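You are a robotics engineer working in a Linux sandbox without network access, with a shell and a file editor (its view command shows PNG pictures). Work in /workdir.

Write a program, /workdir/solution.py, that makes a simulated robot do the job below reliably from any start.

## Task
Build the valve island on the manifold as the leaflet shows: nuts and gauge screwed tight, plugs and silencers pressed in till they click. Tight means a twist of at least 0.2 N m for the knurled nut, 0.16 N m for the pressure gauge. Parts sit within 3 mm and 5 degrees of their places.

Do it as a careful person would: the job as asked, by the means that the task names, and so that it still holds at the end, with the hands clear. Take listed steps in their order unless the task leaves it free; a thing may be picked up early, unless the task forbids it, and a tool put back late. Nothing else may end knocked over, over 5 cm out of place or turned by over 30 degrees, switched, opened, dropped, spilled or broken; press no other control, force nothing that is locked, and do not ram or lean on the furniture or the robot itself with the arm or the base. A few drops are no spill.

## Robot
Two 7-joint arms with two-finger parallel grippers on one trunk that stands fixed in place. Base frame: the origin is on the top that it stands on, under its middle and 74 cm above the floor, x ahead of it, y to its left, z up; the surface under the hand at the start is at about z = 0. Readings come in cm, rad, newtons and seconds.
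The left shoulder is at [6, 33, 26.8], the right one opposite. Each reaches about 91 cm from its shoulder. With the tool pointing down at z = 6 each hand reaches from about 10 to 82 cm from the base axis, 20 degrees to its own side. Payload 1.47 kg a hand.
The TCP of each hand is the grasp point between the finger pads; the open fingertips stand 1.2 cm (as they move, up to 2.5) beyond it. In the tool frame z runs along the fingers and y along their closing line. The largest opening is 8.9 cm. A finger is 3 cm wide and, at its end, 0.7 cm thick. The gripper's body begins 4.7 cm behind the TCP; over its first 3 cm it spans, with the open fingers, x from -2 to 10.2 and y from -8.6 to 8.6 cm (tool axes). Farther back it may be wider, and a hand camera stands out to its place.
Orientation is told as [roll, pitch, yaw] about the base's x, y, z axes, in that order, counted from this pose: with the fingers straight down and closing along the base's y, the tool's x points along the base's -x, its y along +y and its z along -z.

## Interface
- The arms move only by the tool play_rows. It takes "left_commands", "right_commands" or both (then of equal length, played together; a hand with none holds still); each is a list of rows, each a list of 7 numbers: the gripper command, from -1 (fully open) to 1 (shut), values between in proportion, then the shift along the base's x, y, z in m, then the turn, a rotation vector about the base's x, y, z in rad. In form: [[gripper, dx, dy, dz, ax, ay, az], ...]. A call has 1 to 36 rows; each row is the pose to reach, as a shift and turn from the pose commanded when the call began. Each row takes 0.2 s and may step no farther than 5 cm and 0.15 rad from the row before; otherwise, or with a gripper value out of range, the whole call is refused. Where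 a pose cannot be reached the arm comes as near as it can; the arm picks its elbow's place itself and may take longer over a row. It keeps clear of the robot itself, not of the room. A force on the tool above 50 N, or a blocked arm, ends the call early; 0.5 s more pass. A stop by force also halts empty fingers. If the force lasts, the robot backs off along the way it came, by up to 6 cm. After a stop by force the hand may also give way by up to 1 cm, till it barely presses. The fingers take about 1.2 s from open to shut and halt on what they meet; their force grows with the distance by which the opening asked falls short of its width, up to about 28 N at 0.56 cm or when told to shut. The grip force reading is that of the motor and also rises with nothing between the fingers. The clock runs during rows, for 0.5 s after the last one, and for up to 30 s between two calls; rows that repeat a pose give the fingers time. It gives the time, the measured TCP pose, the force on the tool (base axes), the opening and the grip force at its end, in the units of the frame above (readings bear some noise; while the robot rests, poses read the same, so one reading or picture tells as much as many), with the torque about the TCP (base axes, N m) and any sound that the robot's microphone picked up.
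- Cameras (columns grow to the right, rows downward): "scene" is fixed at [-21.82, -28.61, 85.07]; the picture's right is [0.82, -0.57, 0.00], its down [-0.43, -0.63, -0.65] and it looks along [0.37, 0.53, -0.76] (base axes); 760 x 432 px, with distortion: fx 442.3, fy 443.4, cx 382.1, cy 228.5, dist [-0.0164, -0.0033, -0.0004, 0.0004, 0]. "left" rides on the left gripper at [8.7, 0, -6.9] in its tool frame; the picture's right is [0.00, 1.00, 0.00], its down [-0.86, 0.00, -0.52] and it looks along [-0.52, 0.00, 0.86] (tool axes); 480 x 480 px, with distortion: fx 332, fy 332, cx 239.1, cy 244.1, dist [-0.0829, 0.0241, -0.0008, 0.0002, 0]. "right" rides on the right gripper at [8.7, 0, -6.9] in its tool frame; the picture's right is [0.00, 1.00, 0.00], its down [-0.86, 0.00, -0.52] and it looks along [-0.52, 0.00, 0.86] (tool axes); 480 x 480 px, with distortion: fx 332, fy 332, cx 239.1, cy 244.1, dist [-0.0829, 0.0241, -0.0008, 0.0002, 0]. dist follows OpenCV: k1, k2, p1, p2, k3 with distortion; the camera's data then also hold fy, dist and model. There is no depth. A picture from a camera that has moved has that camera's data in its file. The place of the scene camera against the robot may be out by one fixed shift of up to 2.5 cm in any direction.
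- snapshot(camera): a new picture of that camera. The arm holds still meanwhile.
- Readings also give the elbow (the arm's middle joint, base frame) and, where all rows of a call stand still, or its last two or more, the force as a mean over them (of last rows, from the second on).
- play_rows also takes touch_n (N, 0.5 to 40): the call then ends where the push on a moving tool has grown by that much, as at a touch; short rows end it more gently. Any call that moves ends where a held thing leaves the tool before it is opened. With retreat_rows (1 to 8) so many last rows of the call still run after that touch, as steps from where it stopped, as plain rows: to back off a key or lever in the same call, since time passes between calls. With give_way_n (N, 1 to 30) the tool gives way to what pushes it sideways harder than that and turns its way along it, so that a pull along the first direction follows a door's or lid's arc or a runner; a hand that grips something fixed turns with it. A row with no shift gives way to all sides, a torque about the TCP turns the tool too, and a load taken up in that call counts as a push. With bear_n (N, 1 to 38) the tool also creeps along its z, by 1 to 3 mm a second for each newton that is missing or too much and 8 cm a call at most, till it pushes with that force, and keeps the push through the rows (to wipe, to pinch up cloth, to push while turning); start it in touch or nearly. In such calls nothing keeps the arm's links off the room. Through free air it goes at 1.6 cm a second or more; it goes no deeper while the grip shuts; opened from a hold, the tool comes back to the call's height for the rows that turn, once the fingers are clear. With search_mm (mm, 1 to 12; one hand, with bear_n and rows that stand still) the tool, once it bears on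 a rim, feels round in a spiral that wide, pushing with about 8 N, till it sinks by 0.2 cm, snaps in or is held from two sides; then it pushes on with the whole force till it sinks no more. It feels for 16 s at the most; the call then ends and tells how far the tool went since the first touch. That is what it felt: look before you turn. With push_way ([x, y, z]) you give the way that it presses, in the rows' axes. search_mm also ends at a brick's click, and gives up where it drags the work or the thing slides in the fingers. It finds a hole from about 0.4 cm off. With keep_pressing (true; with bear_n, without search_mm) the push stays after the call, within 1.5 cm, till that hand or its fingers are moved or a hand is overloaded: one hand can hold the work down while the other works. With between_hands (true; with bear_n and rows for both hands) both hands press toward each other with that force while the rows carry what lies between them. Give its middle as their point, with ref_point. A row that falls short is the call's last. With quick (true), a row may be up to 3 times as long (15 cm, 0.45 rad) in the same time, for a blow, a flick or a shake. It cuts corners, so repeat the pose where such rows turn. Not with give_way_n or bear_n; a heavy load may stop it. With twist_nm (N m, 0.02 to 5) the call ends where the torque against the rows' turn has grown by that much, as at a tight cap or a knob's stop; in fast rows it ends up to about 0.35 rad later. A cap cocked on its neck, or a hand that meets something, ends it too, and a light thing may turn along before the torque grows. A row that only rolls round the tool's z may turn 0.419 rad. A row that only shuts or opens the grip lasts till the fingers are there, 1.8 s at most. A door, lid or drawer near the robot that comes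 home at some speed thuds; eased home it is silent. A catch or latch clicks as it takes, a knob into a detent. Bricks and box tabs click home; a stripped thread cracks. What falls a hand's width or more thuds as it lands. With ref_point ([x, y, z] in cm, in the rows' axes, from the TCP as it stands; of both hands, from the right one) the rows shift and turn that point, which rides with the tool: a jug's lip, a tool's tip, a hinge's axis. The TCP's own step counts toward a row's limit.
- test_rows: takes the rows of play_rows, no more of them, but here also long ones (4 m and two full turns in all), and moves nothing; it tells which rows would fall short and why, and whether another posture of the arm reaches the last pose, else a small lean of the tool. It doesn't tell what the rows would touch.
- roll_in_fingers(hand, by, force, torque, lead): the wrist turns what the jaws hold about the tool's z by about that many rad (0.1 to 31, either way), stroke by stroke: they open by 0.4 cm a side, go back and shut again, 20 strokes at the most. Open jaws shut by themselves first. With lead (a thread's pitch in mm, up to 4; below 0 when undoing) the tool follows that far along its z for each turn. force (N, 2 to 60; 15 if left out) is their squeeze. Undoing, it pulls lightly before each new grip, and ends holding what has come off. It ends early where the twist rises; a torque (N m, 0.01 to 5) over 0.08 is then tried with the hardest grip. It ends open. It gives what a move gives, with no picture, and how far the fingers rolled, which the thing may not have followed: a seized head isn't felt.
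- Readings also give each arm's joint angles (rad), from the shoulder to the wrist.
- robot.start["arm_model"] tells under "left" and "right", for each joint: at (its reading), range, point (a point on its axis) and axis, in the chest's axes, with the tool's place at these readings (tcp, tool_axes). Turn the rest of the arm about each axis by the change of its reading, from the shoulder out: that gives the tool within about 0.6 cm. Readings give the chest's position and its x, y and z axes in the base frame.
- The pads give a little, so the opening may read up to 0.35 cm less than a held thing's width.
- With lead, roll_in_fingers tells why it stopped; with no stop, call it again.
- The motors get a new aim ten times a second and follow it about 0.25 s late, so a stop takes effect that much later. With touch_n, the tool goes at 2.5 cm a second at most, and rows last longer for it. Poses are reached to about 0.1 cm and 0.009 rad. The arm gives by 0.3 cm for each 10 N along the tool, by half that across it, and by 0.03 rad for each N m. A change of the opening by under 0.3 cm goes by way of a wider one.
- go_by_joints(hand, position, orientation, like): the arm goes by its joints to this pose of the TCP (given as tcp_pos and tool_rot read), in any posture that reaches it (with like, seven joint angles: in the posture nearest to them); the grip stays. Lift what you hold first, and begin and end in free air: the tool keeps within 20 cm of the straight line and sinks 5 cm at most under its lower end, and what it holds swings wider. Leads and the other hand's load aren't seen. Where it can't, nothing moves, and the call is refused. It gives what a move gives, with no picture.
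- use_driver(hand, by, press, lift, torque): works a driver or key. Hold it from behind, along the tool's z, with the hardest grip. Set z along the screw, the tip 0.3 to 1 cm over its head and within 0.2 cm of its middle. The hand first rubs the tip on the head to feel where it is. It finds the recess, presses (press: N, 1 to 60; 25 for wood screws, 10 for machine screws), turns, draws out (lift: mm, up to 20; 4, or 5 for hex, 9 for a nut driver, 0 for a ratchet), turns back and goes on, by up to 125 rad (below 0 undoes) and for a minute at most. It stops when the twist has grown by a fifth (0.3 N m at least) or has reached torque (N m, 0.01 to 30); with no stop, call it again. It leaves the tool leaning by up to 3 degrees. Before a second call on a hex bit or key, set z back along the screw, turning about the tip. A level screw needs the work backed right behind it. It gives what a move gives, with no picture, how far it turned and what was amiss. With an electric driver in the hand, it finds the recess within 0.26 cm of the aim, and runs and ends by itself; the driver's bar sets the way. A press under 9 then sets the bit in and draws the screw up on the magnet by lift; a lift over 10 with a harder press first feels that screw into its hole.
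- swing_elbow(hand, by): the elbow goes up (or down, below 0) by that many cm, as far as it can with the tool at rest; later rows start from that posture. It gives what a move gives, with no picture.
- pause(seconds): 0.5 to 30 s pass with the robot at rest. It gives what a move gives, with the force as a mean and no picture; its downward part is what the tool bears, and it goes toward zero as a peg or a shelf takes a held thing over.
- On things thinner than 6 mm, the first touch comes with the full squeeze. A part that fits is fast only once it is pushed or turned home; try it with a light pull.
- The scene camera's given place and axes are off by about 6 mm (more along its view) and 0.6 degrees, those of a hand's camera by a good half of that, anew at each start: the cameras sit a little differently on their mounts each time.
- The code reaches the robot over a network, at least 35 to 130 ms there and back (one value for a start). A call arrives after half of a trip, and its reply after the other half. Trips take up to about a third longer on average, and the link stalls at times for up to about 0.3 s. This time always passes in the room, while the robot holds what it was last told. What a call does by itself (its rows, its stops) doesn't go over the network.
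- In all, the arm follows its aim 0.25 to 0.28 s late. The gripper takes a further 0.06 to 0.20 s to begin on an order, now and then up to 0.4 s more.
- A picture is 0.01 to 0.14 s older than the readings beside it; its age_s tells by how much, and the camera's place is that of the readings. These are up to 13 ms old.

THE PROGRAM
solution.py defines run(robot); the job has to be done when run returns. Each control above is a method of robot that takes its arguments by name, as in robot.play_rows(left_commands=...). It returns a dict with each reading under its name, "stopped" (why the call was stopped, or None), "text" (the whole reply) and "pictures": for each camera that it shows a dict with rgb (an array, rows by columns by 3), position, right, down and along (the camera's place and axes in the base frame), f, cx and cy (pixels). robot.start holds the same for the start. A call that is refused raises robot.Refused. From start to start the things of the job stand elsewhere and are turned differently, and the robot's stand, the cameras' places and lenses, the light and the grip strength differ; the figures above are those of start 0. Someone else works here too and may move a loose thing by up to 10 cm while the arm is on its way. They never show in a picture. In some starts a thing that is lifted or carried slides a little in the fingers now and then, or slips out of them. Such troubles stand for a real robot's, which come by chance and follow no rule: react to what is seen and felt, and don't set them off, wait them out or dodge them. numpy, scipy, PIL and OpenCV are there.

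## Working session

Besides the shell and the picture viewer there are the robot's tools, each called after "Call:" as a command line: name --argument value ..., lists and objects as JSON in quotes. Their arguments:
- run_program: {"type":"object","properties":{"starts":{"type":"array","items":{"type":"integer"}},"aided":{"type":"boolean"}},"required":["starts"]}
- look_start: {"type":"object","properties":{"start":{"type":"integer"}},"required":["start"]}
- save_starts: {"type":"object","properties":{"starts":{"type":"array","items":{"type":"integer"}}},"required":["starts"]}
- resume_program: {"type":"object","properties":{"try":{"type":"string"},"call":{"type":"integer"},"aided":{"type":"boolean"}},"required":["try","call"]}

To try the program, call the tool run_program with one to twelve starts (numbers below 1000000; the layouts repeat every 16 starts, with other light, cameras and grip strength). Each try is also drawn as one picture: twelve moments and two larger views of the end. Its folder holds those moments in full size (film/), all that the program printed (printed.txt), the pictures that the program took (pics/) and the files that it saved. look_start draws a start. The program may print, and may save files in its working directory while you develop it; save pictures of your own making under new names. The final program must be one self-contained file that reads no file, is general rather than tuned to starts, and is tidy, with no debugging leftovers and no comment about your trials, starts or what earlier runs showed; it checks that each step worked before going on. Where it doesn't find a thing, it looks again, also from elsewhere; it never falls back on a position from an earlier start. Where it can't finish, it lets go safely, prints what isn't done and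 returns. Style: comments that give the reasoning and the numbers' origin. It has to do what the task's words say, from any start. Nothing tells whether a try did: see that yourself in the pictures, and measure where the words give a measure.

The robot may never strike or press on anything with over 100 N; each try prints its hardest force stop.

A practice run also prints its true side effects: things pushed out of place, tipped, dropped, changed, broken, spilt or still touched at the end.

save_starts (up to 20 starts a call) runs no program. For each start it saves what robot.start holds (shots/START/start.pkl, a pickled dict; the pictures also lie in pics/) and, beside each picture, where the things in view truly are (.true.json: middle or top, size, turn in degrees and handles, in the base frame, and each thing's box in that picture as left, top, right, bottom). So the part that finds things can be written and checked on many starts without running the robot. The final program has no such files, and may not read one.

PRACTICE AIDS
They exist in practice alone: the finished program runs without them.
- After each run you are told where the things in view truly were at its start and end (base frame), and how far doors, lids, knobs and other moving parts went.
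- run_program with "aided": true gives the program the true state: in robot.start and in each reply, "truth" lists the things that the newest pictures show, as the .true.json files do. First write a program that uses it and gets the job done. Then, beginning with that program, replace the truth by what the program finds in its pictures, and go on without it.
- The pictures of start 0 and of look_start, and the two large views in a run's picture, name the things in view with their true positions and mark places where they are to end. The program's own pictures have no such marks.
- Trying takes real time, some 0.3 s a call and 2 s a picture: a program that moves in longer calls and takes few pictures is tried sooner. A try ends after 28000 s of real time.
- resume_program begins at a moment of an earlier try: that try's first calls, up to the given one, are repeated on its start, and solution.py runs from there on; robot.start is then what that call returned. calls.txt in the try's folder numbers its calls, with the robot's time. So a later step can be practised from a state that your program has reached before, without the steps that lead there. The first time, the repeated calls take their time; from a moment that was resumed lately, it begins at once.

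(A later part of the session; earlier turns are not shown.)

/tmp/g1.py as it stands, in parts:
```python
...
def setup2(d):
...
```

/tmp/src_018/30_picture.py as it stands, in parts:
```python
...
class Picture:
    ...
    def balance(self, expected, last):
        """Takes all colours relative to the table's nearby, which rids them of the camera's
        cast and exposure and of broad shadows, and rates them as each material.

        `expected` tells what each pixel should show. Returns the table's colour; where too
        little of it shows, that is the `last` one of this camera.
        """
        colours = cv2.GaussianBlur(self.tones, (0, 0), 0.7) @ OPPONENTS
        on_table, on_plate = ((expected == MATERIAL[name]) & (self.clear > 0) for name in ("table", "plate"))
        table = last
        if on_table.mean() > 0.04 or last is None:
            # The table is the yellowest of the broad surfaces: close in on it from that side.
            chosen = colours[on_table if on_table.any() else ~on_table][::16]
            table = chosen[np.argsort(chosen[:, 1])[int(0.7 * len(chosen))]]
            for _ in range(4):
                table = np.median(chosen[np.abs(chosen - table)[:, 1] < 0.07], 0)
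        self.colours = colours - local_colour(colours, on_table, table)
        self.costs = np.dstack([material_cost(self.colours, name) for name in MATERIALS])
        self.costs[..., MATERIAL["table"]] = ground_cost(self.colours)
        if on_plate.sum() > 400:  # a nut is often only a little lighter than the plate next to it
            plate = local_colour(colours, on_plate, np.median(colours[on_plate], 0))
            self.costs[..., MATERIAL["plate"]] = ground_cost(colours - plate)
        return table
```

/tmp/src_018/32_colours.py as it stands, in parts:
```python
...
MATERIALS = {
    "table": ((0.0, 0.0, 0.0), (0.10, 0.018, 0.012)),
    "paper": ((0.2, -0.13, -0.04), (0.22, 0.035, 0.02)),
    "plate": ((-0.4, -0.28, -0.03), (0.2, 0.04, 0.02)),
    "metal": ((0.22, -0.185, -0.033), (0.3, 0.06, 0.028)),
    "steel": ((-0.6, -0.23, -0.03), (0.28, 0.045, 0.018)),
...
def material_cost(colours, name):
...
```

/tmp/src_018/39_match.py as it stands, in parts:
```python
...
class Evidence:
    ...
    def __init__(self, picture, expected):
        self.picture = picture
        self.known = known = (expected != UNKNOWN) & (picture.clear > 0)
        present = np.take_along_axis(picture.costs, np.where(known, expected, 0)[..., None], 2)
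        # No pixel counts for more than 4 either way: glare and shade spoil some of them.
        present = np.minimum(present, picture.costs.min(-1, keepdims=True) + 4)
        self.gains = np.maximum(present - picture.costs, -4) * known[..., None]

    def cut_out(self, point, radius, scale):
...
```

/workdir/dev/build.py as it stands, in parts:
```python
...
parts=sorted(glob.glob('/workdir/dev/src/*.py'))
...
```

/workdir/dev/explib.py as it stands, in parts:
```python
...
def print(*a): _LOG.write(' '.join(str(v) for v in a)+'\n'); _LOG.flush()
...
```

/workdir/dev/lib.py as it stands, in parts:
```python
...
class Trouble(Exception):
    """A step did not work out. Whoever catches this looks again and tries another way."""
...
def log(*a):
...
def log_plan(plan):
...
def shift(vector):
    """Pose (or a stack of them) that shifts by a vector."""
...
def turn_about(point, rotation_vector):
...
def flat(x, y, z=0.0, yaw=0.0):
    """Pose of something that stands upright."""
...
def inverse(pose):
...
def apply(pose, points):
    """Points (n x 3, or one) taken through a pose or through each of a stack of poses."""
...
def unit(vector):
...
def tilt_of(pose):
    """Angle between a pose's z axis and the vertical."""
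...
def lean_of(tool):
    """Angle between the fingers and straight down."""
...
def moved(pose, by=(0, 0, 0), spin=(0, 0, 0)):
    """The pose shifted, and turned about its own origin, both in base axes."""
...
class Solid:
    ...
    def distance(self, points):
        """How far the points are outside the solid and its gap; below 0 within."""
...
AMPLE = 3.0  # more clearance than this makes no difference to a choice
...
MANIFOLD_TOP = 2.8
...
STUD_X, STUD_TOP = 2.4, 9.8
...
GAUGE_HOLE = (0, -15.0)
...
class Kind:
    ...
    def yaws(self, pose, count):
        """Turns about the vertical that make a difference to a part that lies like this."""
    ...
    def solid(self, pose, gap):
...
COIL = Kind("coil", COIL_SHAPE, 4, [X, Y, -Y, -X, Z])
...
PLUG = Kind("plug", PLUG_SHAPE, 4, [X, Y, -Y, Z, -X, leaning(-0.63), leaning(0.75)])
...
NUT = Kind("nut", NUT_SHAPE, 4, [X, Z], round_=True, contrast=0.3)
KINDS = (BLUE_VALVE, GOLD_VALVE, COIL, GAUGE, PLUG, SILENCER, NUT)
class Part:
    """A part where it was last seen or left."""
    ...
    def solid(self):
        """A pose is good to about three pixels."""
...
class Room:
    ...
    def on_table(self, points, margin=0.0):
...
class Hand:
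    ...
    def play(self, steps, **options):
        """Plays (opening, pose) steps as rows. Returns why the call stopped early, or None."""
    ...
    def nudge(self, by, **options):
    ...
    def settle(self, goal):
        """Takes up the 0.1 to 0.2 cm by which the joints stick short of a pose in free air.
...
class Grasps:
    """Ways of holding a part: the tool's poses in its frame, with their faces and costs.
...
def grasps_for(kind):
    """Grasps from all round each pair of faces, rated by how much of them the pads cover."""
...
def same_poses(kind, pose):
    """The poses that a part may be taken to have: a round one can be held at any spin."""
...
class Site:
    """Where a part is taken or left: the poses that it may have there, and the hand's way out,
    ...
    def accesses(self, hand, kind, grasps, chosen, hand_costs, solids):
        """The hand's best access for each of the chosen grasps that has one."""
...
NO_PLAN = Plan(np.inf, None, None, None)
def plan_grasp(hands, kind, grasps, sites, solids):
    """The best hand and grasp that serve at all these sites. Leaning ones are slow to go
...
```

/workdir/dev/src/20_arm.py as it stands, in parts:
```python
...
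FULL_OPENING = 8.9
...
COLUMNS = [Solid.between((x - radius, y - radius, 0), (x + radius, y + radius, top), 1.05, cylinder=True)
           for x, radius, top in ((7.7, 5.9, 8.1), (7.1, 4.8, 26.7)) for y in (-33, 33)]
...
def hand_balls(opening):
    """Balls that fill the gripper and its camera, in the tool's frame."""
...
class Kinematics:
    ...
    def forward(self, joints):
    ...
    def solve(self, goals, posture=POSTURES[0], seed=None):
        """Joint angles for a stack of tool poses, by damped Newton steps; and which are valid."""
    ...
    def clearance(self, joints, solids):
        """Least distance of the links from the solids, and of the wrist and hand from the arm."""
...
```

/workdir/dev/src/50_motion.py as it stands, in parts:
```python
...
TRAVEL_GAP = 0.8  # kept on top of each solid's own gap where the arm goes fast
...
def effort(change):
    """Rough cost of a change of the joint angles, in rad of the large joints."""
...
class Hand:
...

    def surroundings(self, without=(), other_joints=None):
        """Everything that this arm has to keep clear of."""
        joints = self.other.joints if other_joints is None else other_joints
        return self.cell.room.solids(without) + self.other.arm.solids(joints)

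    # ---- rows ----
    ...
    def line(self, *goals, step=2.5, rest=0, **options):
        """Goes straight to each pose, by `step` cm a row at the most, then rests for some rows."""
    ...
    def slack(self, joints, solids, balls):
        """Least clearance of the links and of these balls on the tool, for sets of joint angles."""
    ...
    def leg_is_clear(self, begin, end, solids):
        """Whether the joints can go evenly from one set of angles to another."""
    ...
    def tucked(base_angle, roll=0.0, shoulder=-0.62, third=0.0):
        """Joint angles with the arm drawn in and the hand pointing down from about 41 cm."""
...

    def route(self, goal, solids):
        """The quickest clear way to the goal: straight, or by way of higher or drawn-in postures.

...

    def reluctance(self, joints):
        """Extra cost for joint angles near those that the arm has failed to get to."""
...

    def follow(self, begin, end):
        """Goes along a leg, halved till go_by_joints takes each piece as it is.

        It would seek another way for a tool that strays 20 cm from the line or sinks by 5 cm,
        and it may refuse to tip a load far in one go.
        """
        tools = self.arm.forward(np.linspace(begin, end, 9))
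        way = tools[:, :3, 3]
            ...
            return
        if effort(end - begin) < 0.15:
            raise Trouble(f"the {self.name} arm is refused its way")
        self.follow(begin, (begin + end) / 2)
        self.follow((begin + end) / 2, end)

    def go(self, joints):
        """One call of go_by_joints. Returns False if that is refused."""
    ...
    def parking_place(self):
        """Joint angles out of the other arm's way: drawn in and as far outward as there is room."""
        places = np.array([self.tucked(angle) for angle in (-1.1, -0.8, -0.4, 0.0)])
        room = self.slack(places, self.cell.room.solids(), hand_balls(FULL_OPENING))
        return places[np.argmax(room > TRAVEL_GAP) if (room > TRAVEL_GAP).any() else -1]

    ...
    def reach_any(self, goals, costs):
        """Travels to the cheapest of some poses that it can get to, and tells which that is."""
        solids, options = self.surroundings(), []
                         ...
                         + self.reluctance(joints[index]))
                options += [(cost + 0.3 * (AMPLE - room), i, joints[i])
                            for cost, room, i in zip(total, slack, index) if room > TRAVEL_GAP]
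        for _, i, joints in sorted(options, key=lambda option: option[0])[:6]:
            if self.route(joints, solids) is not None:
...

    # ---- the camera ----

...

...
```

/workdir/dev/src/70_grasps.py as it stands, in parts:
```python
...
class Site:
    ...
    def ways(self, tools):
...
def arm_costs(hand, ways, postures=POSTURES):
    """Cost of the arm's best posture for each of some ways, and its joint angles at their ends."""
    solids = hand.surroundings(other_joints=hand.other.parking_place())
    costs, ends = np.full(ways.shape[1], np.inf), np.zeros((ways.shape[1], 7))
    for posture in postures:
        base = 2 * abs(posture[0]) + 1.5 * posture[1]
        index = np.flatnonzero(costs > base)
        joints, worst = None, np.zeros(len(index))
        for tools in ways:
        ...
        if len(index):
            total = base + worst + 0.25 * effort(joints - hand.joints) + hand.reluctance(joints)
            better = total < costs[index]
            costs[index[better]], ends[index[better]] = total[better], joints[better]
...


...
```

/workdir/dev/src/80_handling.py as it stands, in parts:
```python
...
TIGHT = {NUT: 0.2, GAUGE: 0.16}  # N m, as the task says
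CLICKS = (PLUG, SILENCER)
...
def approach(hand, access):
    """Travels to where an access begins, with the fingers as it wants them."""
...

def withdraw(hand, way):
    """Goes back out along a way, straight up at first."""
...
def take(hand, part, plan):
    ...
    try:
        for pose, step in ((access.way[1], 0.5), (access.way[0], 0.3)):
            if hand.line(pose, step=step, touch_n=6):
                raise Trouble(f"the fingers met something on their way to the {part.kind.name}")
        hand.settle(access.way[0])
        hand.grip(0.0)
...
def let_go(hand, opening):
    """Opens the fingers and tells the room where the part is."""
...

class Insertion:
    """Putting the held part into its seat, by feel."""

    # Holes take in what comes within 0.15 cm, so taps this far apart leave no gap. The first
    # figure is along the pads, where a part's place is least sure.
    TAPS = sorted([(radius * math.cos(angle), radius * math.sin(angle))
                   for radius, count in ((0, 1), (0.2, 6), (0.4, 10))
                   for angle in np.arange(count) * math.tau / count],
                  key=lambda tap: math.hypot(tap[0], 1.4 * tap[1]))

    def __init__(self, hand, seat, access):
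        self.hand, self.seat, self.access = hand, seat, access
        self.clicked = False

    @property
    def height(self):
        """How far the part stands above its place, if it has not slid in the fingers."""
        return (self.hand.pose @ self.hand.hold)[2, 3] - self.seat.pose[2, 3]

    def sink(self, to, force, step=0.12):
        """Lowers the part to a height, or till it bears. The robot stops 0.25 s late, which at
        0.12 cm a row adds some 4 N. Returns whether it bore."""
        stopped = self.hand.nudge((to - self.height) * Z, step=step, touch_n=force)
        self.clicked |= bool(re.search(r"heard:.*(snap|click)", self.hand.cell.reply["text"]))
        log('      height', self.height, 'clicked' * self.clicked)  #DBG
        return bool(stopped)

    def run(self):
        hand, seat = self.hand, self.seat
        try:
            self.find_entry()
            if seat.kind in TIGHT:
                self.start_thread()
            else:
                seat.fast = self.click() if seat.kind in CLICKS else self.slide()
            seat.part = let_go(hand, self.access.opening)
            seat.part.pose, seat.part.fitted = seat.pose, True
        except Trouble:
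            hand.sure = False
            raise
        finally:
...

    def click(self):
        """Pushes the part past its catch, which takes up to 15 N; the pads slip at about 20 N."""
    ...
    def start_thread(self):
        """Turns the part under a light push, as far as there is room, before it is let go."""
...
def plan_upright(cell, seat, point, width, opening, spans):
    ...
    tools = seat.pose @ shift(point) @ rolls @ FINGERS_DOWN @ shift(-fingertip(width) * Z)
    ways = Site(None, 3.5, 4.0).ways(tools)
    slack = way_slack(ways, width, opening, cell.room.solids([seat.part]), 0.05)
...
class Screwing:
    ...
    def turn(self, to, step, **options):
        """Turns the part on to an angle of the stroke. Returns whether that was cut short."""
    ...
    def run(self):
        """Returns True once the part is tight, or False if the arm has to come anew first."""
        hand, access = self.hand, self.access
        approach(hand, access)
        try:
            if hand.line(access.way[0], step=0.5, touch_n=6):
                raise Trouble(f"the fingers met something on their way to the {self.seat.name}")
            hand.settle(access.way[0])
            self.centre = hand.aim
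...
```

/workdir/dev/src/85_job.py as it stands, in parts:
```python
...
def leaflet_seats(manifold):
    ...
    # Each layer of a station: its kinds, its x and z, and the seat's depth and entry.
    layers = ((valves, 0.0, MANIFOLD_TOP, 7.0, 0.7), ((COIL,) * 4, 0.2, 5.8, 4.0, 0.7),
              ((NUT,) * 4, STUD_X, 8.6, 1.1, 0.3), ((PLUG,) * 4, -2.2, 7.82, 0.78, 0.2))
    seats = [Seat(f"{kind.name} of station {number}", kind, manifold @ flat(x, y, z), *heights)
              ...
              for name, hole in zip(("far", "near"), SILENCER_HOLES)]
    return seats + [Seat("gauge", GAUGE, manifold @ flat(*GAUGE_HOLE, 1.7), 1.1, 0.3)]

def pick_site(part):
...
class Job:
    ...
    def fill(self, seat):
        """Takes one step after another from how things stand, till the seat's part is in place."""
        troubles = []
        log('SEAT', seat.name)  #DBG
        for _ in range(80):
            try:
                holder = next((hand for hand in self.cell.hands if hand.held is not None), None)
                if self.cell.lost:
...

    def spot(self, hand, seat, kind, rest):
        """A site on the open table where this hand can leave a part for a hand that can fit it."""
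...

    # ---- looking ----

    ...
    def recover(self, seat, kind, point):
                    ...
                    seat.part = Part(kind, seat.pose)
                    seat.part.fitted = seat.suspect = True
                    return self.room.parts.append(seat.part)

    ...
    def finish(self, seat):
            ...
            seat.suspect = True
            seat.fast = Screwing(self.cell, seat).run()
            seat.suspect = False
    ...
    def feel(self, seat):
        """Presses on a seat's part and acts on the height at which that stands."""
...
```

```bash
cd /workdir/dev/src; cat > /tmp/sub.py <<'EOF'
def sub(f,a,b):
    f='/workdir/dev/src/'+f; s=open(f).read(); assert s.count(a)==1,(f,a[:60],s.count(a)); open(f,'w').write(s.replace(a,b))
def between(f,a,z,b):
    f='/workdir/dev/src/'+f; s=open(f).read(); assert s.count(a)==1,(f,a[:60],s.count(a)); i=s.index(a); j=s.index(z,i); open(f,'w').write(s[:i]+b+s[j:])
EOF
python - <<'EOF'
import sys; sys.path.insert(0,'/tmp')
from sub import *
# ---------------- motion
between('50_motion.py','    def route(self, goal, solids):','    def reluctance(','''    def quickest(self, goal, vias, solids):
        """The quickest clear way to the goal by any of these postures, or None.

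        Legs are only checked once they lie on the quickest way that is left.
        """
        nodes = np.vstack([self.joints, goal, *vias])
        costs, clear = 0.7 + effort(nodes[:, None] - nodes), set()
        for _ in range(200):
            before = csgraph.dijkstra(costs, indices=1, return_predecessors=True)[1]
            if before[0] < 0:
                break
            path = [0]
            while path[-1] != 1:
                path.append(before[path[-1]])
            for a, b in zip(path, path[1:]):
                if (a, b) not in clear and not self.leg_is_clear(nodes[a], nodes[b], solids):
                    costs[a, b] = costs[b, a] = np.inf
                    break
                clear.add((a, b))
            else:
                return nodes[path]
        return None

    def route(self, goal, solids):
        """A way to the goal that goes straight, or by higher or drawn-in postures; or None."""
        ends, vias = np.array([self.joints, goal]), []
        for joints in ends:
            raised = shift([(0, 0, 5), (0, 0, 11), (0, 0, 22)]) @ self.arm.forward(joints)
            found, valid = self.arm.solve(raised, seed=joints)
            vias += list(found[valid])
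        bearings = ends[:, 0] + 0.7 * ends[:, 2]
        for part, shoulder, third in itertools.product((0, 0.5, 1), (-0.62, -0.1), (0, 0.6, -0.6)):
            weights = (1 - part, part)
            vias.append(self.tucked(bearings @ weights, ends[:, 6] @ weights, shoulder, third))
        vias = np.array(vias + [self.tucked(0.0)])
        vias = vias[((vias > self.arm.limits[:, 0]) & (vias < self.arm.limits[:, 1])).all(1)]
        return self.quickest(goal, vias[self.slack(vias, solids, self.balls()) > TRAVEL_GAP], solids)

    def detour(self, goal, solids):
        """A way out of or into a tight place, or None: clear legs branch out at random from both
        ends, till two of them can be joined."""
        random = np.random.default_rng(len(self.shunned))
        hubs = np.array([self.joints, goal, self.tucked(0.0)])
        trees = [[self.joints]], [[goal]]  # each holds ways from its end
        for count in range(400):
            tree, other = trees[count % 2], trees[1 - count % 2]
            target = np.clip(random.choice(hubs) + random.normal(0, 0.7, 7), *self.arm.limits.T)
            way = min(tree, key=lambda way: effort(target - way[-1]))
            node = way[-1] + (target - way[-1]) * min(1, 0.6 / effort(target - way[-1]))
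            before, after = self.slack(np.array([way[-1], node]), solids, self.balls())
            if after > min(before, TRAVEL_GAP) and self.leg_is_clear(way[-1], node, solids):
                tree.append(way + [node])
                back = min(other, key=lambda way: effort(node - way[-1]))
                if self.leg_is_clear(node, back[-1], solids):
                    return self.quickest(goal, tree[-1][1:] + back[1:], solids)
        return None

    def travel(self, goal):
        """Goes through free air to these joint angles."""
        solids = self.surroundings()
        path = self.route(goal, solids)
        if path is None:
            path = self.detour(goal, solids)
            log('   detour', self.name, None if path is None else len(path), self.joints, goal)  #DBG
        self.shunned.append(goal)
        if path is None:
            raise Trouble(f"the {self.name} arm finds no clear way")
        self.parked = False
        for begin, end in zip(path, path[1:]):
            self.follow(begin, end)
        self.shunned.pop()

''')
sub('50_motion.py','''        It would seek another way for a tool that strays 20 cm from the line or sinks by 5 cm,
        and it may refuse to tip a load far in one go.
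''','''        It would seek another way for a tool that strays 20 cm from the line or sinks by 5 cm,
        and it may refuse to tip a load far in one go. It also keeps farther off the robot's own
        body than rows do, so those take over for a short piece that it refuses.
''')
sub('50_motion.py','''        if effort(end - begin) < 0.15:
            raise Trouble(f"the {self.name} arm is refused its way")
        self.follow(begin, (begin + end) / 2)
        self.follow((begin + end) / 2, end)
''','''        if effort(end - begin) > 0.2:
            self.follow(begin, (begin + end) / 2)
            self.follow((begin + end) / 2, end)
        elif self.line(*tools[4::4]) or np.abs(self.joints - end).max() > 0.4:
            raise Trouble(f"the {self.name} arm is refused its way")
''')
sub('50_motion.py','''        """Joint angles out of the other arm's way: drawn in and as far outward as there is room."""
        places = np.array([self.tucked(angle) for angle in (-1.1, -0.8, -0.4, 0.0)])
''','''        """Joint angles out of the other arm's way: drawn in and as far outward as there is room.
        The third joint does the turning, so that the shoulder's housing doesn't jut forward."""
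        places = np.array([self.tucked(angle, third=angle) for angle in (-0.75, -0.5, -0.25, 0.0)])
''')
between('50_motion.py','        for _, i, joints in sorted(options','    # ---- the camera','''        if not options:
            raise Trouble(f"the {self.name} arm can't get there")
        best = [joints for _, joints in sorted(options, key=lambda option: option[0])[:6]]
        self.travel(next((joints for joints in best if self.route(joints, solids) is not None), best[0]))

''')
sub('50_motion.py','''                options += [(cost + 0.3 * (AMPLE - room), i, joints[i])
''','''                options += [(cost + 0.3 * (AMPLE - room), joints[i])
''')
sub('50_motion.py','"""Travels to the cheapest of some poses that it can get to, and tells which that is."""','"""Travels to the cheapest of some poses that it can get to."""')
sub('50_motion.py','''    def surroundings(self, without=(), other_joints=None):
        """Everything that this arm has to keep clear of."""
        joints = self.other.joints if other_joints is None else other_joints
        return self.cell.room.solids(without) + self.other.arm.solids(joints)
''','''    def surroundings(self):
        """Everything that this arm has to keep clear of."""
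        return self.cell.room.solids() + self.other.arm.solids(self.other.joints)
''')
# ---------------- grasps
sub('70_grasps.py','''    solids = hand.surroundings(other_joints=hand.other.parking_place())
    costs, ends = np.full(ways.shape[1], np.inf), np.zeros((ways.shape[1], 7))
    for posture in postures:
        base = 2 * abs(posture[0]) + 1.5 * posture[1]
        index = np.flatnonzero(costs > base)
''','''    other_arm = hand.other.arm.solids(hand.other.parking_place())
    solids, balls = hand.cell.room.solids() + other_arm, hand_balls(FULL_OPENING)
    costs, ends = np.full(ways.shape[1], np.inf), np.zeros((ways.shape[1], 7))
    if not len(costs):
        return costs, ends
    apart = np.min([clearance(apply(tools, balls[:, :3]), balls[:, 3], other_arm) for tools in ways], 0)
    for posture in postures:
        base = 2 * abs(posture[0]) + 1.5 * posture[1]
        index = np.flatnonzero((costs > base) & (apart > 0))
''')
sub('70_grasps.py','''            total = base + worst + 0.25 * effort(joints - hand.joints) + hand.reluctance(joints)
''','''            total = (base + worst + 0.3 * (AMPLE - apart[index])
                     + 0.25 * effort(joints - hand.joints) + hand.reluctance(joints))
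''')
# ---------------- picture memory
sub('30_picture.py','''        self.costs = np.dstack([material_cost(self.colours, name) for name in MATERIALS])
''','''        self.costs = np.dstack([material_cost(self.colours, name).astype(np.float16) for name in MATERIALS])
''')
sub('39_match.py','''        present = np.take_along_axis(picture.costs, np.where(known, expected, 0)[..., None], 2)
        # No pixel counts for more than 4 either way: glare and shade spoil some of them.
        present = np.minimum(present, picture.costs.min(-1, keepdims=True) + 4)
        self.gains = np.maximum(present - picture.costs, -4) * known[..., None]
''','''        costs = picture.costs.astype(np.float32)
        present = np.take_along_axis(costs, np.where(known, expected, 0)[..., None], 2)
        # No pixel counts for more than 4 either way: glare and shade spoil some of them.
        present = np.minimum(present, costs.min(-1, keepdims=True) + 4)
        self.gains = np.maximum(present - costs, -4) * known[..., None]
''')
EOF
cat 32_colours.py; grep -n "\.costs\b" *.py | grep -v grasps | cut -c1-140
```

```text
# Lightness, yellowness and greenness of each material against the table: (mean, spread).
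MATERIALS = {
    "table": ((0.0, 0.0, 0.0), (0.10, 0.018, 0.012)),
    "paper": ((0.2, -0.13, -0.04), (0.22, 0.035, 0.02)),
    "plate": ((-0.4, -0.28, -0.03), (0.2, 0.04, 0.02)),
    "metal": ((0.22, -0.185, -0.033), (0.3, 0.06, 0.028)),
    "steel": ((-0.6, -0.23, -0.03), (0.28, 0.045, 0.018)),
    "white": ((0.22, -0.138, -0.03), (0.28, 0.028, 0.02)),
    "label": ((-0.25, -0.08, -0.005), (0.28, 0.04, 0.013)),
    "grey": ((-0.08, -0.16, -0.02), (0.33, 0.055, 0.017)),
    "black": ((-0.58, -0.15, -0.037), (0.28, 0.065, 0.018)),
    "hole": ((-1.0, -0.2, -0.07), (0.24, 0.3, 0.05)),
    "gold": ((-0.15, 0.56, 0.155), (0.32, 0.18, 0.07)),
    "brass": ((-0.3, 0.16, 0.04), (0.42, 0.14, 0.04)),
    "blue": ((-0.35, -0.82, -0.02), (0.3, 0.29, 0.045)),
    "navy": ((-0.5, -0.36, -0.06), (0.25, 0.18, 0.025)),
    "orange": ((0.0, 0.5, -0.02), (0.18, 0.3, 0.055)),
}
SHADE = ((-0.35, -0.015, 0.0), (0.25, 0.025, 0.015))
# Glossy parts turn pale where they mirror a lamp.
GLARE = {"gold": ((0.3, 0.15, 0.02), (0.15, 0.15, 0.05)), "black": ((0.0, -0.17, -0.04), (0.2, 0.04, 0.015))}
MATERIAL = {name: index for index, name in enumerate(MATERIALS)}
UNKNOWN = len(MATERIALS)


def colour_cost(colours, mean, spread):
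    """Minus the log likelihood of each colour, with long tails."""
    off = (colours - np.float32(mean)) / np.float32(spread)
    return 4 * np.log1p(np.einsum("...i,...i", off, off) / 8) + float(np.log(spread).sum())


def ground_cost(colours):
    """The same for an even surface that the colours are relative to, in light or in shade."""
    return np.minimum(colour_cost(colours, *MATERIALS["table"]), colour_cost(colours, *SHADE) + 0.5)


def material_cost(colours, name):
    cost = colour_cost(colours, *MATERIALS[name])
    return np.minimum(cost, colour_cost(colours, *GLARE[name]) + 2) if name in GLARE else cost


def local_colour(colours, likely, usual):
    """How the colour of a broad surface drifts over the picture, from where it likely shows."""
    small, likely = colours[2::4, 2::4], likely[2::4, 2::4]
    nearby = np.broadcast_to(usual, small.shape)
    for spread in ((0.6, 0.04, 0.04), (0.3, 0.03, 0.03)):
        weight = likely * np.exp(-0.5 * (((small - nearby) / spread) ** 2).sum(-1))
        total = cv2.GaussianBlur(np.dstack([weight[..., None] * (small - usual), weight]), (0, 0), 6)
        nearby = usual + total[..., :3] / (total[..., 3:] + 0.01)
    return cv2.resize(nearby.astype(np.float32), colours.shape[1::-1])


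30_picture.py:108:        self.costs = np.dstack([material_cost(self.colours, name).astype(np.float16) for name in MATERIALS])
30_picture.py:109:        self.costs[..., MATERIAL["table"]] = ground_cost(self.colours)
30_picture.py:112:            self.costs[..., MATERIAL["plate"]] = ground_cost(colours - plate)
39_match.py:10:        costs = picture.costs.astype(np.float32)
```

```bash
cd /workdir/runs; grep -B4 "slipped out" 01[89]_*/log.txt 020_*/log.txt | cut -c1-210 | sed 's/\/log.txt//'; grep -h " SLIP" 020_*/log.txt | cut -c1-200; cat 020_start44/printed.txt | tail -5; ls 020_start44 | head -20
```

```text
020_start44- 255.9      r rows2  [40.78, 7.3, 4.37] err [0.04 0.14 0.02] F [-0.5, 0.2, -1.6] Tz 0.00 op 2.56 27.80 q3,7 0.02 -0.73  
020_start44- 257.1      r rows3  [40.71, 7.13, 11.5] err [-0.03 -0.03  0.15] F [-0.1, 0.0, -0.4] Tz -0.02 op 2.48 0.40 q3,7 0.03 -0.73  
020_start44- 257.1    plan gold valve [40.75  6.93  1.7 ] tilt 0 sharp 18 direct right cost 0.3 w2.6 0.3 at [26.02 -8.19  6.02] lean 0 open 3.4 q [ 0.89 -0.46  0.    2.64 -0.    0.97  0.89]
020_start44- 258.2      r go dq 1.57 [40.23, 6.74, 11.97] err [0. 0. 0.] F [0.5, 0.9, 1.4] Tz 0.02 op 0.00 22.30 q3,7 0.03 -0.68 stopped (right hand): the held thing left the tool; the commanded pose is
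020_start44: 258.2 TROUBLE the gold valve has slipped out of the fingers
--
020_start44- 435.4    picture 33 right grip
020_start44- 435.4    gripped gold valve support 0.68 [ 0.01  0.02 -0.02] [0.   0.01 0.  ] TRUTH off [-0.02  0.03 -0.1 ] dyaw -0.5 tilt 0.2/0
020_start44- 436.5      r rows2  [40.17, -1.7, 4.39] err [-0.03  0.14  0.04] F [-0.4, -0.2, -1.2] Tz -0.02 op 2.59 28.00 q3,7 0.02 0.75  
020_start44- 437.7      r rows3  [40.26, -1.94, 11.29] err [ 0.01 -0.09 -0.06] F [0.5, 0.5, -0.7] Tz 0.01 op 0.00 12.50 q3,7 0.02 0.73  
020_start44: 437.7 TROUBLE the gold valve has slipped out of the fingers
--
020_start46- 735.2      l rows2  [44.58, 72.15, 4.33] err [-0.   -0.04  0.05] F [-0.2, 0.7, -1.9] Tz 0.00 op 2.81 28.00 q3,7 -0.02 -1.03  
020_start46- 736.4      l rows3  [44.35, 72.09, 11.32] err [-0.23 -0.1   0.04] F [-0.2, -0.5, -1.5] Tz -0.01 op 2.81 28.20 q3,7 -0.03 -1.03  
020_start46- 736.4    plan coil [43.67 72.4   1.38] tilt 0 sharp 17 direct left cost 0.8 w2.8 0.8 at [32.15 21.21  8.92] lean 0 open 3.6 q [ 0.42 -0.59  0.    2.72  0.    1.01  0.42]
020_start46- 738.6      l go dq 0.22 [37.7, 25.27, 18.37] err [0. 0. 0.] F [-0.9, 0.3, 0.3] Tz 0.02 op 0.00 22.80 q3,7 0.03 0.20 stopped (left hand): the held thing left the tool; the commanded pose is 
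020_start46: 738.6 TROUBLE the coil has slipped out of the fingers
--
020_start48- 366.1    picture 42 left grip
020_start48- 366.1    gripped coil support 0.78 [-0.09  0.02  0.04] [-0.   -0.01 -0.01] TRUTH off [-0.05  0.04 -0.02] dyaw -0.1 tilt 0.2/0
020_start48- 367.1      l rows2  [26.69, 66.0, 4.77] err [-0.    0.01  0.05] F [0.5, 0.6, 1.5] Tz 0.02 op 2.81 10.50 q3,7 -0.07 1.00  
020_start48- 368.3      l rows3  [25.3, 67.04, 11.56] err [ 0.05 -0.04  0.08] F [0.6, 0.8, 0.6] Tz 0.01 op 0.05 1.40 q3,7 -0.12 1.08  
020_start48: 368.3 TROUBLE the coil has slipped out of the fingers
--
020_start48-1163.1      l rows2  [40.63, -6.64, 5.17] err [-0.04 -0.02  0.03] F [0.1, -0.1, -0.7] Tz -0.02 op 2.17 20.70 q3,7 0.02 -0.85  
020_start48-1164.3      l rows3  [39.94, -8.28, 11.82] err [ 0.    0.   -0.08] F [0.3, 0.7, -0.5] Tz -0.02 op 2.17 20.70 q3,7 0.04 -0.87  
020_start48-1164.3    plan plug [40.97 -5.92  1.59] tilt 0 sharp 17 direct left cost 2.6 w2.2 2.6 at [18.94 32.39 11.77] lean 15 open 3.0 q [ 0.03 -1.    0.    2.91  0.01  1.49  0.03]
020_start48-1166.2      l go dq 0.52 [32.49, 24.77, 21.77] err [0. 0. 0.] F [-1.1, -1.3, 0.4] Tz 0.01 op 0.00 17.00 q3,7 0.01 -0.32 stopped (left hand): the held thing left the tool; the commanded pose 
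020_start48:1166.2 TROUBLE the plug has slipped out of the fingers
 284.5    SLIP merit 0.69 [-0.03 -0.   -0.26] [-0.  0. -0.] TRUTH off [ 0.01 -0.04 -0.03] dyaw 0.1 tilt 0.1/1
 465.8    SLIP merit 0.66 [-0.01 -0.   -0.46] [-0.   -0.03  0.  ] TRUTH off [-0.02  0.   -0.02] dyaw -0.0 tilt 1.6/1
1115.8    SLIP merit 0.68 [-0.17 -0.07 -0.65] [-0.01  0.02 -0.  ] TRUTH off [-0.13 -0.08 -0.18] dyaw -67.4 tilt 1.2/1
1993.6    SLIP merit 0.52 [-0.07  0.07 -1.2 ] [-0. -0.  0.] 
 588.5    SLIP merit 0.69 [-0.17 -0.   -0.19] [-0.  0. -0.] TRUTH off [-0.15 -0.05 -0.18] dyaw 130.4 tilt 0.4/0
1564.4    SLIP merit 0.56 [-0.27  0.11  0.  ] [0.   0.01 0.  ] TRUTH off [-0.23  0.07 -0.21] dyaw 112.6 tilt 0.6/0
 333.2    SLIP merit 0.59 [-0.03 -0.   -0.31] [ 0.   -0.02  0.  ] TRUTH off [-0.03 -0.02 -0.05] dyaw 0.3 tilt 1.2/1
1263.9    SLIP merit 0.53 [-0.05 -0.   -0.47] [ 0.   -0.02  0.  ] TRUTH off [-0.07 -0.   -0.05] dyaw 0.2 tilt 1.4/2
 236.8    SLIP merit 0.71 [-0.03  0.   -0.54] [-0.   -0.01 -0.  ] TRUTH off [ 0.01 -0.02 -0.13] dyaw -0.0 tilt 0.7/1
 573.7    SLIP merit 0.69 [-0.01 -0.   -0.49] [ 0.   -0.06  0.  ] TRUTH off [-0.02 -0.02 -0.04] dyaw 0.2 tilt 3.9/3
1734.8    SLIP merit 0.44 [-0.   -0.47 -0.29] [-0.1  0.   0. ] TRUTH off [-0.03 -0.14 -0.01] dyaw -0.2 tilt 5.9/2
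 256.6    SLIP merit 0.64 [ 0.01  0.   -0.49] [-0.   -0.05 -0.  ] TRUTH off [-0.01  0.   -0.06] dyaw -0.2 tilt 2.7/2
 771.1    SLIP merit 0.64 [-0.1   0.04 -0.19] [-0. -0. -0.] TRUTH off [-0.14  0.07 -0.2 ] dyaw 52.1 tilt 0.1/0
 884.5    SLIP merit 0.65 [-0.19 -0.   -0.01] [-0.  0. -0.] TRUTH off [ 0.08 -0.02 -0.01] dyaw 0.0 tilt 0.2/0
The valve island is built.
done 19 2164.8
calls.txt
film
film.png
log.txt
p000_over.pkl
p001_over.pkl
p002_over.pkl
p003_over.pkl
p004_over.pkl
p005_over.pkl
p006_cal.pkl
p007_cal.pkl
p008_cal.pkl
p009_cal.pkl
p010_cal.pkl
p011_cal.pkl
p012_cal.pkl
p013_cal.pkl
p014_hover.pkl
p015_grip.pkl
```

```bash
cd /workdir/dev/src; python - <<'EOF'
import sys; sys.path.insert(0,'/tmp')
from sub import *
F='80_handling.py'
sub(F,'''def withdraw(hand, way):''','''def close_in(hand, access, pose, step, name):
    """Goes on by feel to a pose. An access that doesn't get there is shunned from then on."""
    if hand.line(pose, step=step, touch_n=6):
        hand.shunned.append(access.joints)
        raise Trouble(f"the hand was stopped on its way to the {name}")


def withdraw(hand, way):''')
sub(F,'''        for pose, step in ((access.way[1], 0.5), (access.way[0], 0.3)):
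            if hand.line(pose, step=step, touch_n=6):
                raise Trouble(f"the fingers met something on their way to the {part.kind.name}")
''','''        close_in(hand, access, access.way[1], 0.5, part.kind.name)
        close_in(hand, access, access.way[0], 0.3, part.kind.name)
''')
sub(F,'''            if hand.line(access.way[0], step=0.5, touch_n=6):
                raise Trouble(f"the fingers met something on their way to the {self.seat.name}")
''','''            close_in(hand, access, access.way[0], 0.5, self.seat.name)
''')
sub(F,'''        hand, access = self.hand, self.access
        approach(hand, access)
        try:
''','''        hand, access = self.hand, self.access
        approach(hand, access)
        self.seat.suspect = True
        try:
''')
between(F,'class Insertion:','    def click(self):','''class Insertion:
    """Putting the held part into its seat, by feel."""

    def __init__(self, hand, seat, access):
        self.hand, self.seat, self.access = hand, seat, access
        self.clicked = False

    @property
    def height(self):
        """How far the part stands above its place, if it has not slid in the fingers."""
        return (self.hand.pose @ self.hand.hold)[2, 3] - self.seat.pose[2, 3]

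    def listen(self):
        self.clicked |= bool(re.search(r"heard:.*(snap|click)", self.hand.cell.reply["text"]))
        log('      height', self.height, 'clicked' if self.clicked else '')  #DBG

    def sink(self, to, force, step=0.12):
        """Lowers the part to a height, or till it bears. The robot stops 0.25 s late, which at
        0.12 cm a row adds some 4 N. Returns whether it bore."""
        stopped = self.hand.nudge((to - self.height) * Z, step=step, touch_n=force)
        self.listen()
        return bool(stopped)

    def search(self):
        """Has the robot feel round with the part, and push it in as far as it will go."""
        hand, force = self.hand, 16 if self.seat.kind is PLUG else 10
        still = [(0.0, hand.aim)] * 2
        found = hand.play(still, bear_n=force, search_mm=4, push_way=[0, 0, -1])
        self.listen()
        if not found:  # the spiral has ended anywhere, and may be pushing the part aside
            hand.play(still * 3, give_way_n=2)
            hand.aim = hand.pose

    def run(self):
        hand, seat = self.hand, self.seat
        try:
            self.find_entry()
            if seat.kind in TIGHT:
                self.start_thread()
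            else:
                seat.fast = self.click() if seat.kind in CLICKS else self.slide()
            seat.part = let_go(hand, self.access.opening)
            seat.part.pose, seat.part.fitted = seat.pose, True
        except Trouble:
            hand.sure = False
            raise
        finally:
            withdraw(hand, self.access.way)

    def find_entry(self):
        """Studs and holes have 0.05 cm of play, so a part often lands on their chamfer and needs
        a search. That reaches 0.4 cm; more tries lie along the pads, where a part may slide.

        A part that hangs lower than thought meets the rim early, so the first touch counts.
        """
        hand, seat = self.hand, self.seat
        home, rim = self.access.place @ inverse(hand.hold), seat.depth
        for offset in (0, 0.4, -0.4):
            above = moved(home, offset * unit(np.cross(home[:3, 1], Z)) + (rim + 0.45) * Z)
            if not hand.line(above, step=0.5, touch_n=6):
                hand.settle(above)
                self.sink(seat.depth - seat.entry - 0.4, 4)
            rim = max(rim, self.height)
            if rim > seat.depth + 1.0:
                hand.shunned.append(self.access.joints)
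                raise Trouble(f"something is in the way over the place of the {seat.name}")
            if self.height > seat.depth - seat.entry:
                self.search()
            if self.height < rim - seat.entry:
                return
            hand.nudge((rim + 0.45 - self.height) * Z)
        raise Trouble(f"the {seat.name} finds no way in")

    def slide(self):
        """Down the stud, where a search frees a part that binds, and onto the pin that holds the
        part straight."""
        hand = self.hand
        stud = apply(self.seat.pose, self.seat.kind.shape.prisms[1].base)
        for _ in range(2):
            if self.height > 1.1 and self.sink(1.0, 8, step=0.5):
                self.search()
        for yaw in (0, 0, 0.025, -0.05, 0.075, -0.1, 0.05):  # half a degree is 0.04 cm at the pin
            if yaw:
                hand.line(shift(0.2 * Z) @ turn_about(stud, yaw * Z) @ hand.aim, step=0.2)
            bore = self.sink(-0.5, 10, step=0.15)
            if self.height < 0.15:
                return bore and self.height > -0.2
            # The stud, which guides the part by now, is to have its way with the tool.
            hand.line(moved(hand.aim, (hand.pose - hand.aim)[:3, 3] * (1, 1, 0)))
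        if self.height > 0.9:
            raise Trouble(f"the {self.seat.name} sticks {self.height:.1f} cm above its place")
        return False

''')
sub(F,'    ways = Site(None, 3.5, 4.0).ways(tools)','    ways = Site(None, 3.5, 1.5).ways(tools)')
J='85_job.py'
sub(J,'''    layers = ((valves, 0.0, MANIFOLD_TOP, 7.0, 0.7), ((COIL,) * 4, 0.2, 5.8, 4.0, 0.7),
              ((NUT,) * 4, STUD_X, 8.6, 1.1, 0.3), ((PLUG,) * 4, -2.2, 7.82, 0.78, 0.2))''','''    layers = ((valves, 0.0, MANIFOLD_TOP, 7.1, 0.9), ((COIL,) * 4, 0.2, 5.8, 4.1, 0.9),
              ((NUT,) * 4, STUD_X, 8.6, 1.3, 0.4), ((PLUG,) * 4, -2.2, 7.82, 0.77, 0.26))''')
sub(J,"manifold @ flat(*GAUGE_HOLE, 1.7), 1.1, 0.3)","manifold @ flat(*GAUGE_HOLE, 1.7), 1.1, 0.33)")
sub(J,'''            seat.suspect = True
            seat.fast = Screwing''','''            seat.fast = Screwing''')
sub(J,'''        troubles = []
        log('SEAT', seat.name)  #DBG
''','''        troubles = []
        for hand in self.cell.hands:
            hand.shunned.clear()
        log('SEAT', seat.name)  #DBG
''')
between(J,'    def spot(self, hand, seat, kind, rest):','    # ---- looking ----','''    def spot(self, hand, seat, part, rest):
        """A site on the open table where this hand can leave a part for a hand that can fit it."""
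        def off_best_reach(points, hand):
            return np.maximum(np.abs(np.linalg.norm(points - hand.arm.foot, axis=-1) - 43) - 8, 0)

        kind, goal = part.kind, seat.pose[:3, 3]
        points = np.mgrid[10:62:2, -80:80:2, 1:2].reshape(3, -1).T
        points = points[self.room.on_table(points, 8)]
        free = np.min([solid.distance(points) for solid in self.room.solids([part]) + COLUMNS
                       if solid.high[2] > 0.5], 0)
        fitter = min(self.cell.hands, key=lambda hand: off_best_reach(goal, hand))
        if part.moves % 3 != 2 and off_best_reach(goal, hand) < 12:
            fitter = hand
        merit = np.minimum(free, 12) - 0.25 * (off_best_reach(points, hand) + off_best_reach(points, fitter))
        merit[free < kind.shape.radius + 0.5] = -np.inf
        places = []
        for _ in range(3):
            point = points[merit.argmax()]
            merit[np.linalg.norm(points - point, axis=1) < 8] = -np.inf
            for yaw in kind.yaws(rest, 8):
                pose = turn(Z, yaw) @ rest
                pose = moved(pose, (point - apply(pose, kind.shape.middle)) * (1, 1, 0))
                places.append(same_poses(kind, pose))
        return Site(np.concatenate(places), 1.2, 7.0)

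    def stage(self, hand, seat, part, rest):
        """Where to set a part down in one of its ways of lying, and what it then costs to go on.

        Unless it is upright, only a leaning grasp takes it further: it has to lie so that the
        hand has room for that.
        """
        site = self.spot(hand, seat, part, rest)
        if rest is part.kind.rests[0]:
            return site, 9
        options = [(None, np.inf)]
        for extra, onward in ((9, seat.site), (16, self.spot(hand, seat, part, part.kind.rests[0]))):
            plan = plan_grasp(self.cell.hands, part.kind, grasps_for(part.kind), [site, onward],
                              self.room.solids([part]))
            if plan is not NO_PLAN:
                options.append((Site(plan.accesses[0].place[None], 1.2, 7.0), extra + plan.cost / 2))
        return min(options, key=lambda option: option[1])

    def plan(self, hands, part, seat):
        """How to get a part, loose or held, to its seat; and whether that goes directly.

        If not, it is first set down in the open: upright if it can be, or else on end or as it lies.
        """
        kind, solids = part.kind, self.room.solids([part])
        if hands[0].held is part:
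            sites = []
            grasps = Grasps([inverse(hands[0].hold)], [hands[0].faces], [0], [0], leeway=-0.08)
        else:
            sites = [pick_site(part)]
            grasps = grasps_for(kind)
        best = direct = NO_PLAN
        if kind is seat.kind and (hands[0].sure or sites):
            best = direct = plan_grasp(hands, kind, grasps, sites + [seat.site], solids)
        own_seat = next(seat for seat in self.seats if seat.kind is kind and not seat.done)
        lying = max(kind.rests, key=lambda rest: rest[2, :3] @ part.pose[2, :3])
        for rest, hand in itertools.product(kind.rests[:2] + [lying], hands):
            wear = 8 * part.moves  # moving a part about again and again leads nowhere
            if best.cost < wear + (9 if rest is kind.rests[0] else 13):
                continue
            anywhere = plan_grasp([hand], kind, grasps, sites + [self.spot(hand, own_seat, part, rest)], solids)
            if anywhere is NO_PLAN:
                continue
            site, extra = self.stage(hand, own_seat, part, rest)
            plan = NO_PLAN if site is None else plan_grasp([hand], kind, grasps, sites + [site], solids)
            if plan is NO_PLAN:
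                plan, extra = anywhere, 30
            if plan.cost + extra + wear < best.cost:
                best = plan._replace(cost=plan.cost + extra + wear)
        log('   plan', kind.name, part.middle, 'tilt %.0f' % math.degrees(tilt_of(part.pose)), 'sharp %.0f' % part.sharpness, 'direct' if best is direct else 'RESTAGE', log_plan(best))  #DBG
        return best, best is direct

''')
EOF
cd /workdir; python dev/build.py lib; cat > /tmp/g5.py <<'EOF'
import sys; sys.path.insert(0,'/tmp')
from g1 import *
# chain simulation for a part in any rest, from a given place to a given seat
def chain(c,R,J,p,seat,verbose=True):
    out=[]
    for step in range(5):
        t=time.time(); plan,direct=J.plan(c.hands,p,seat)
        if plan is NO_PLAN: out.append('NO PLAN'); break
        a,b=plan.accesses
        out.append('%s %.1f w%.1f lean %.0f>%.0f to %s t%.0f (%.0fs)'%(plan.hand.name[0],plan.cost,plan.faces.width,math.degrees(lean_of(a.way[0])),math.degrees(lean_of(b.way[0])),'SEAT' if direct else b.place[:2,3],math.degrees(tilt_of(b.place)),time.time()-t))
        if direct: break
        p.pose=b.place; p.moves+=1
    return ' | '.join(out)
if __name__=='__main__':
  c,R=setup2('/workdir/runs/020_start'+sys.argv[1])
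  J=Job(c); n=int(sys.argv[2])
  for s in J.seats[:n]: p=Part(s.kind,s.pose,20); p.fitted=True; s.part=p; s.done=True; R.parts.append(p)
  seat=J.seats[n]; K=seat.kind; at=np.array([float(sys.argv[3]),float(sys.argv[4]),0])
  for ri in range(1,len(K.rests)):
    for yaw in (0,2):
        T=turn(Z,yaw)@K.rests[ri]; T=moved(T,(at-apply(T,K.shape.middle))*(1,1,0)); p=Part(K,T,17); R.parts.append(p)
        print(K.name,ri,yaw,chain(c,R,J,p,seat),flush=True); R.parts.remove(p)
EOF
export OMP_NUM_THREADS=1 OPENBLAS_NUM_THREADS=1; (timeout 550 python /tmp/g5.py 46 15 45.3 4.8 > /tmp/o1.txt 2>&1 &) ; timeout 550 python /tmp/g5.py 46 13 45.3 4.8; cat /tmp/o1.txt
```

```text
/workdir/dev/lib.py 2607 lines
plug 1 0 l 18.8 w2.2 lean 15>75 to [ 9.46 76.  ] t0 (116s) | l 1.7 w2.2 lean 0>0 to SEAT t0 (0s)
plug 1 2 r 16.7 w2.2 lean 45>45 to [ 11.62 -14.38] t0 (116s) | l 4.9 w3.5 lean 0>0 to SEAT t0 (1s)
plug 2 0 l 10.0 w3.5 lean 45>45 to SEAT t0 (5s)
plug 2 2 l 18.1 w3.5 lean 0>0 to [ 11.26 -15.5 ] t90 (135s) | l 10.1 w3.5 lean 45>45 to SEAT t0 (0s)
plug 3 0 l 10.5 w3.5 lean 30>60 to SEAT t0 (3s)
plug 3 2 l 17.9 w3.2 lean 0>0 to [ 10.5  -14.74] t90 (120s) | l 9.6 w3.5 lean 30>60 to SEAT t0 (0s)
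plug 1 0 l 10.8 w2.2 lean 15>75 to SEAT t0 (4s)
plug 1 2 l 10.1 w2.2 lean 15>75 to SEAT t0 (5s)
plug 2 0 l 9.2 w3.5 lean 15>75 to SEAT t0 (7s)
plug 2 2 l 12.6 w3.5 lean 0>90 to SEAT t0 (5s)
plug 3 0 l 17.3 w3.2 lean 0>0 to [ 8.41 68.53] t90 (240s) | l 10.4 w3.5 lean 45>45 to SEAT t0 (0s)
plug 3 2 l 17.4 w3.5 lean 0>0 to [ 8.41 68.53] t90 (223s) | l 10.4 w3.5 lean 45>45 to SEAT t0 (0s)
```

```bash
cd /workdir; export OMP_NUM_THREADS=1 OPENBLAS_NUM_THREADS=1; cat > /tmp/g6.py <<'EOF'
import sys; sys.path.insert(0,'/tmp')
from g5 import *
import cProfile,pstats
c,R=setup2('/workdir/runs/020_start46')
J=Job(c); n=13
for s in J.seats[:n]: p=Part(s.kind,s.pose,20); p.fitted=True; s.part=p; s.done=True; R.parts.append(p)
seat=J.seats[n]; K=seat.kind; at=np.array([45.3,4.8,0])
T=turn(Z,0)@K.rests[1]; T=moved(T,(at-apply(T,K.shape.middle))*(1,1,0)); p=Part(K,T,17); R.parts.append(p)
print([len(grasps_for(k).costs) for k in KINDS])
cProfile.run('print(chain(c,R,J,p,seat))','/tmp/prof')
pstats.Stats('/tmp/prof').sort_stats('cumtime').print_stats(16)
EOF
timeout 500 python /tmp/g6.py | cut -c1-170
```

```text
[6530, 6530, 7824, 2694, 11210, 2524, 2574]
l 18.8 w2.2 lean 15>75 to [ 9.46 76.  ] t0 (118s) | l 1.7 w2.2 lean 0>0 to SEAT t0 (0s)
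Wed Dec 23 03:09:23 2026    /tmp/prof

         8589721 function calls (8589673 primitive calls) in 118.369 seconds

   Ordered by: cumulative time
   List reduced from 285 to 16 due to restriction <16>

   ncalls  tottime  percall  cumtime  percall filename:lineno(function)
        1    0.000    0.000  118.370  118.370 {built-in method builtins.exec}
        1    0.000    0.000  118.369  118.369 <string>:1(<module>)
        1    0.000    0.000  118.369  118.369 /tmp/g5.py:4(chain)
        2    0.001    0.000  118.369   59.184 /workdir/dev/lib.py:2408(plan)
       22    0.012    0.001  118.250    5.375 /workdir/dev/lib.py:1872(plan_grasp)
        6    0.001    0.000  109.285   18.214 /workdir/dev/lib.py:2391(stage)
      104    0.530    0.005  104.982    1.009 /workdir/dev/lib.py:1776(hand_costs)
      624    0.376    0.001  103.716    0.166 /workdir/dev/lib.py:1810(way_slack)
     3986   24.868    0.006  100.061    0.025 /workdir/dev/lib.py:184(clearance)
    28681   25.685    0.001   66.448    0.002 /workdir/dev/lib.py:171(distance)
   143340   40.926    0.000   41.123    0.000 /workdir/dev/lib.py:105(apply)
      160    0.019    0.000   13.186    0.082 /workdir/dev/lib.py:1793(accesses)
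      160    0.065    0.000   13.059    0.082 /workdir/dev/lib.py:1835(arm_costs)
     1513    1.232    0.001    8.950    0.006 /workdir/dev/lib.py:322(solve)
   458150    8.926    0.000    8.926    0.000 {method 'reduce' of 'numpy.ufunc' objects}
    40355    0.060    0.000    6.605    0.000 {method 'min' of 'numpy.ndarray' objects}
```

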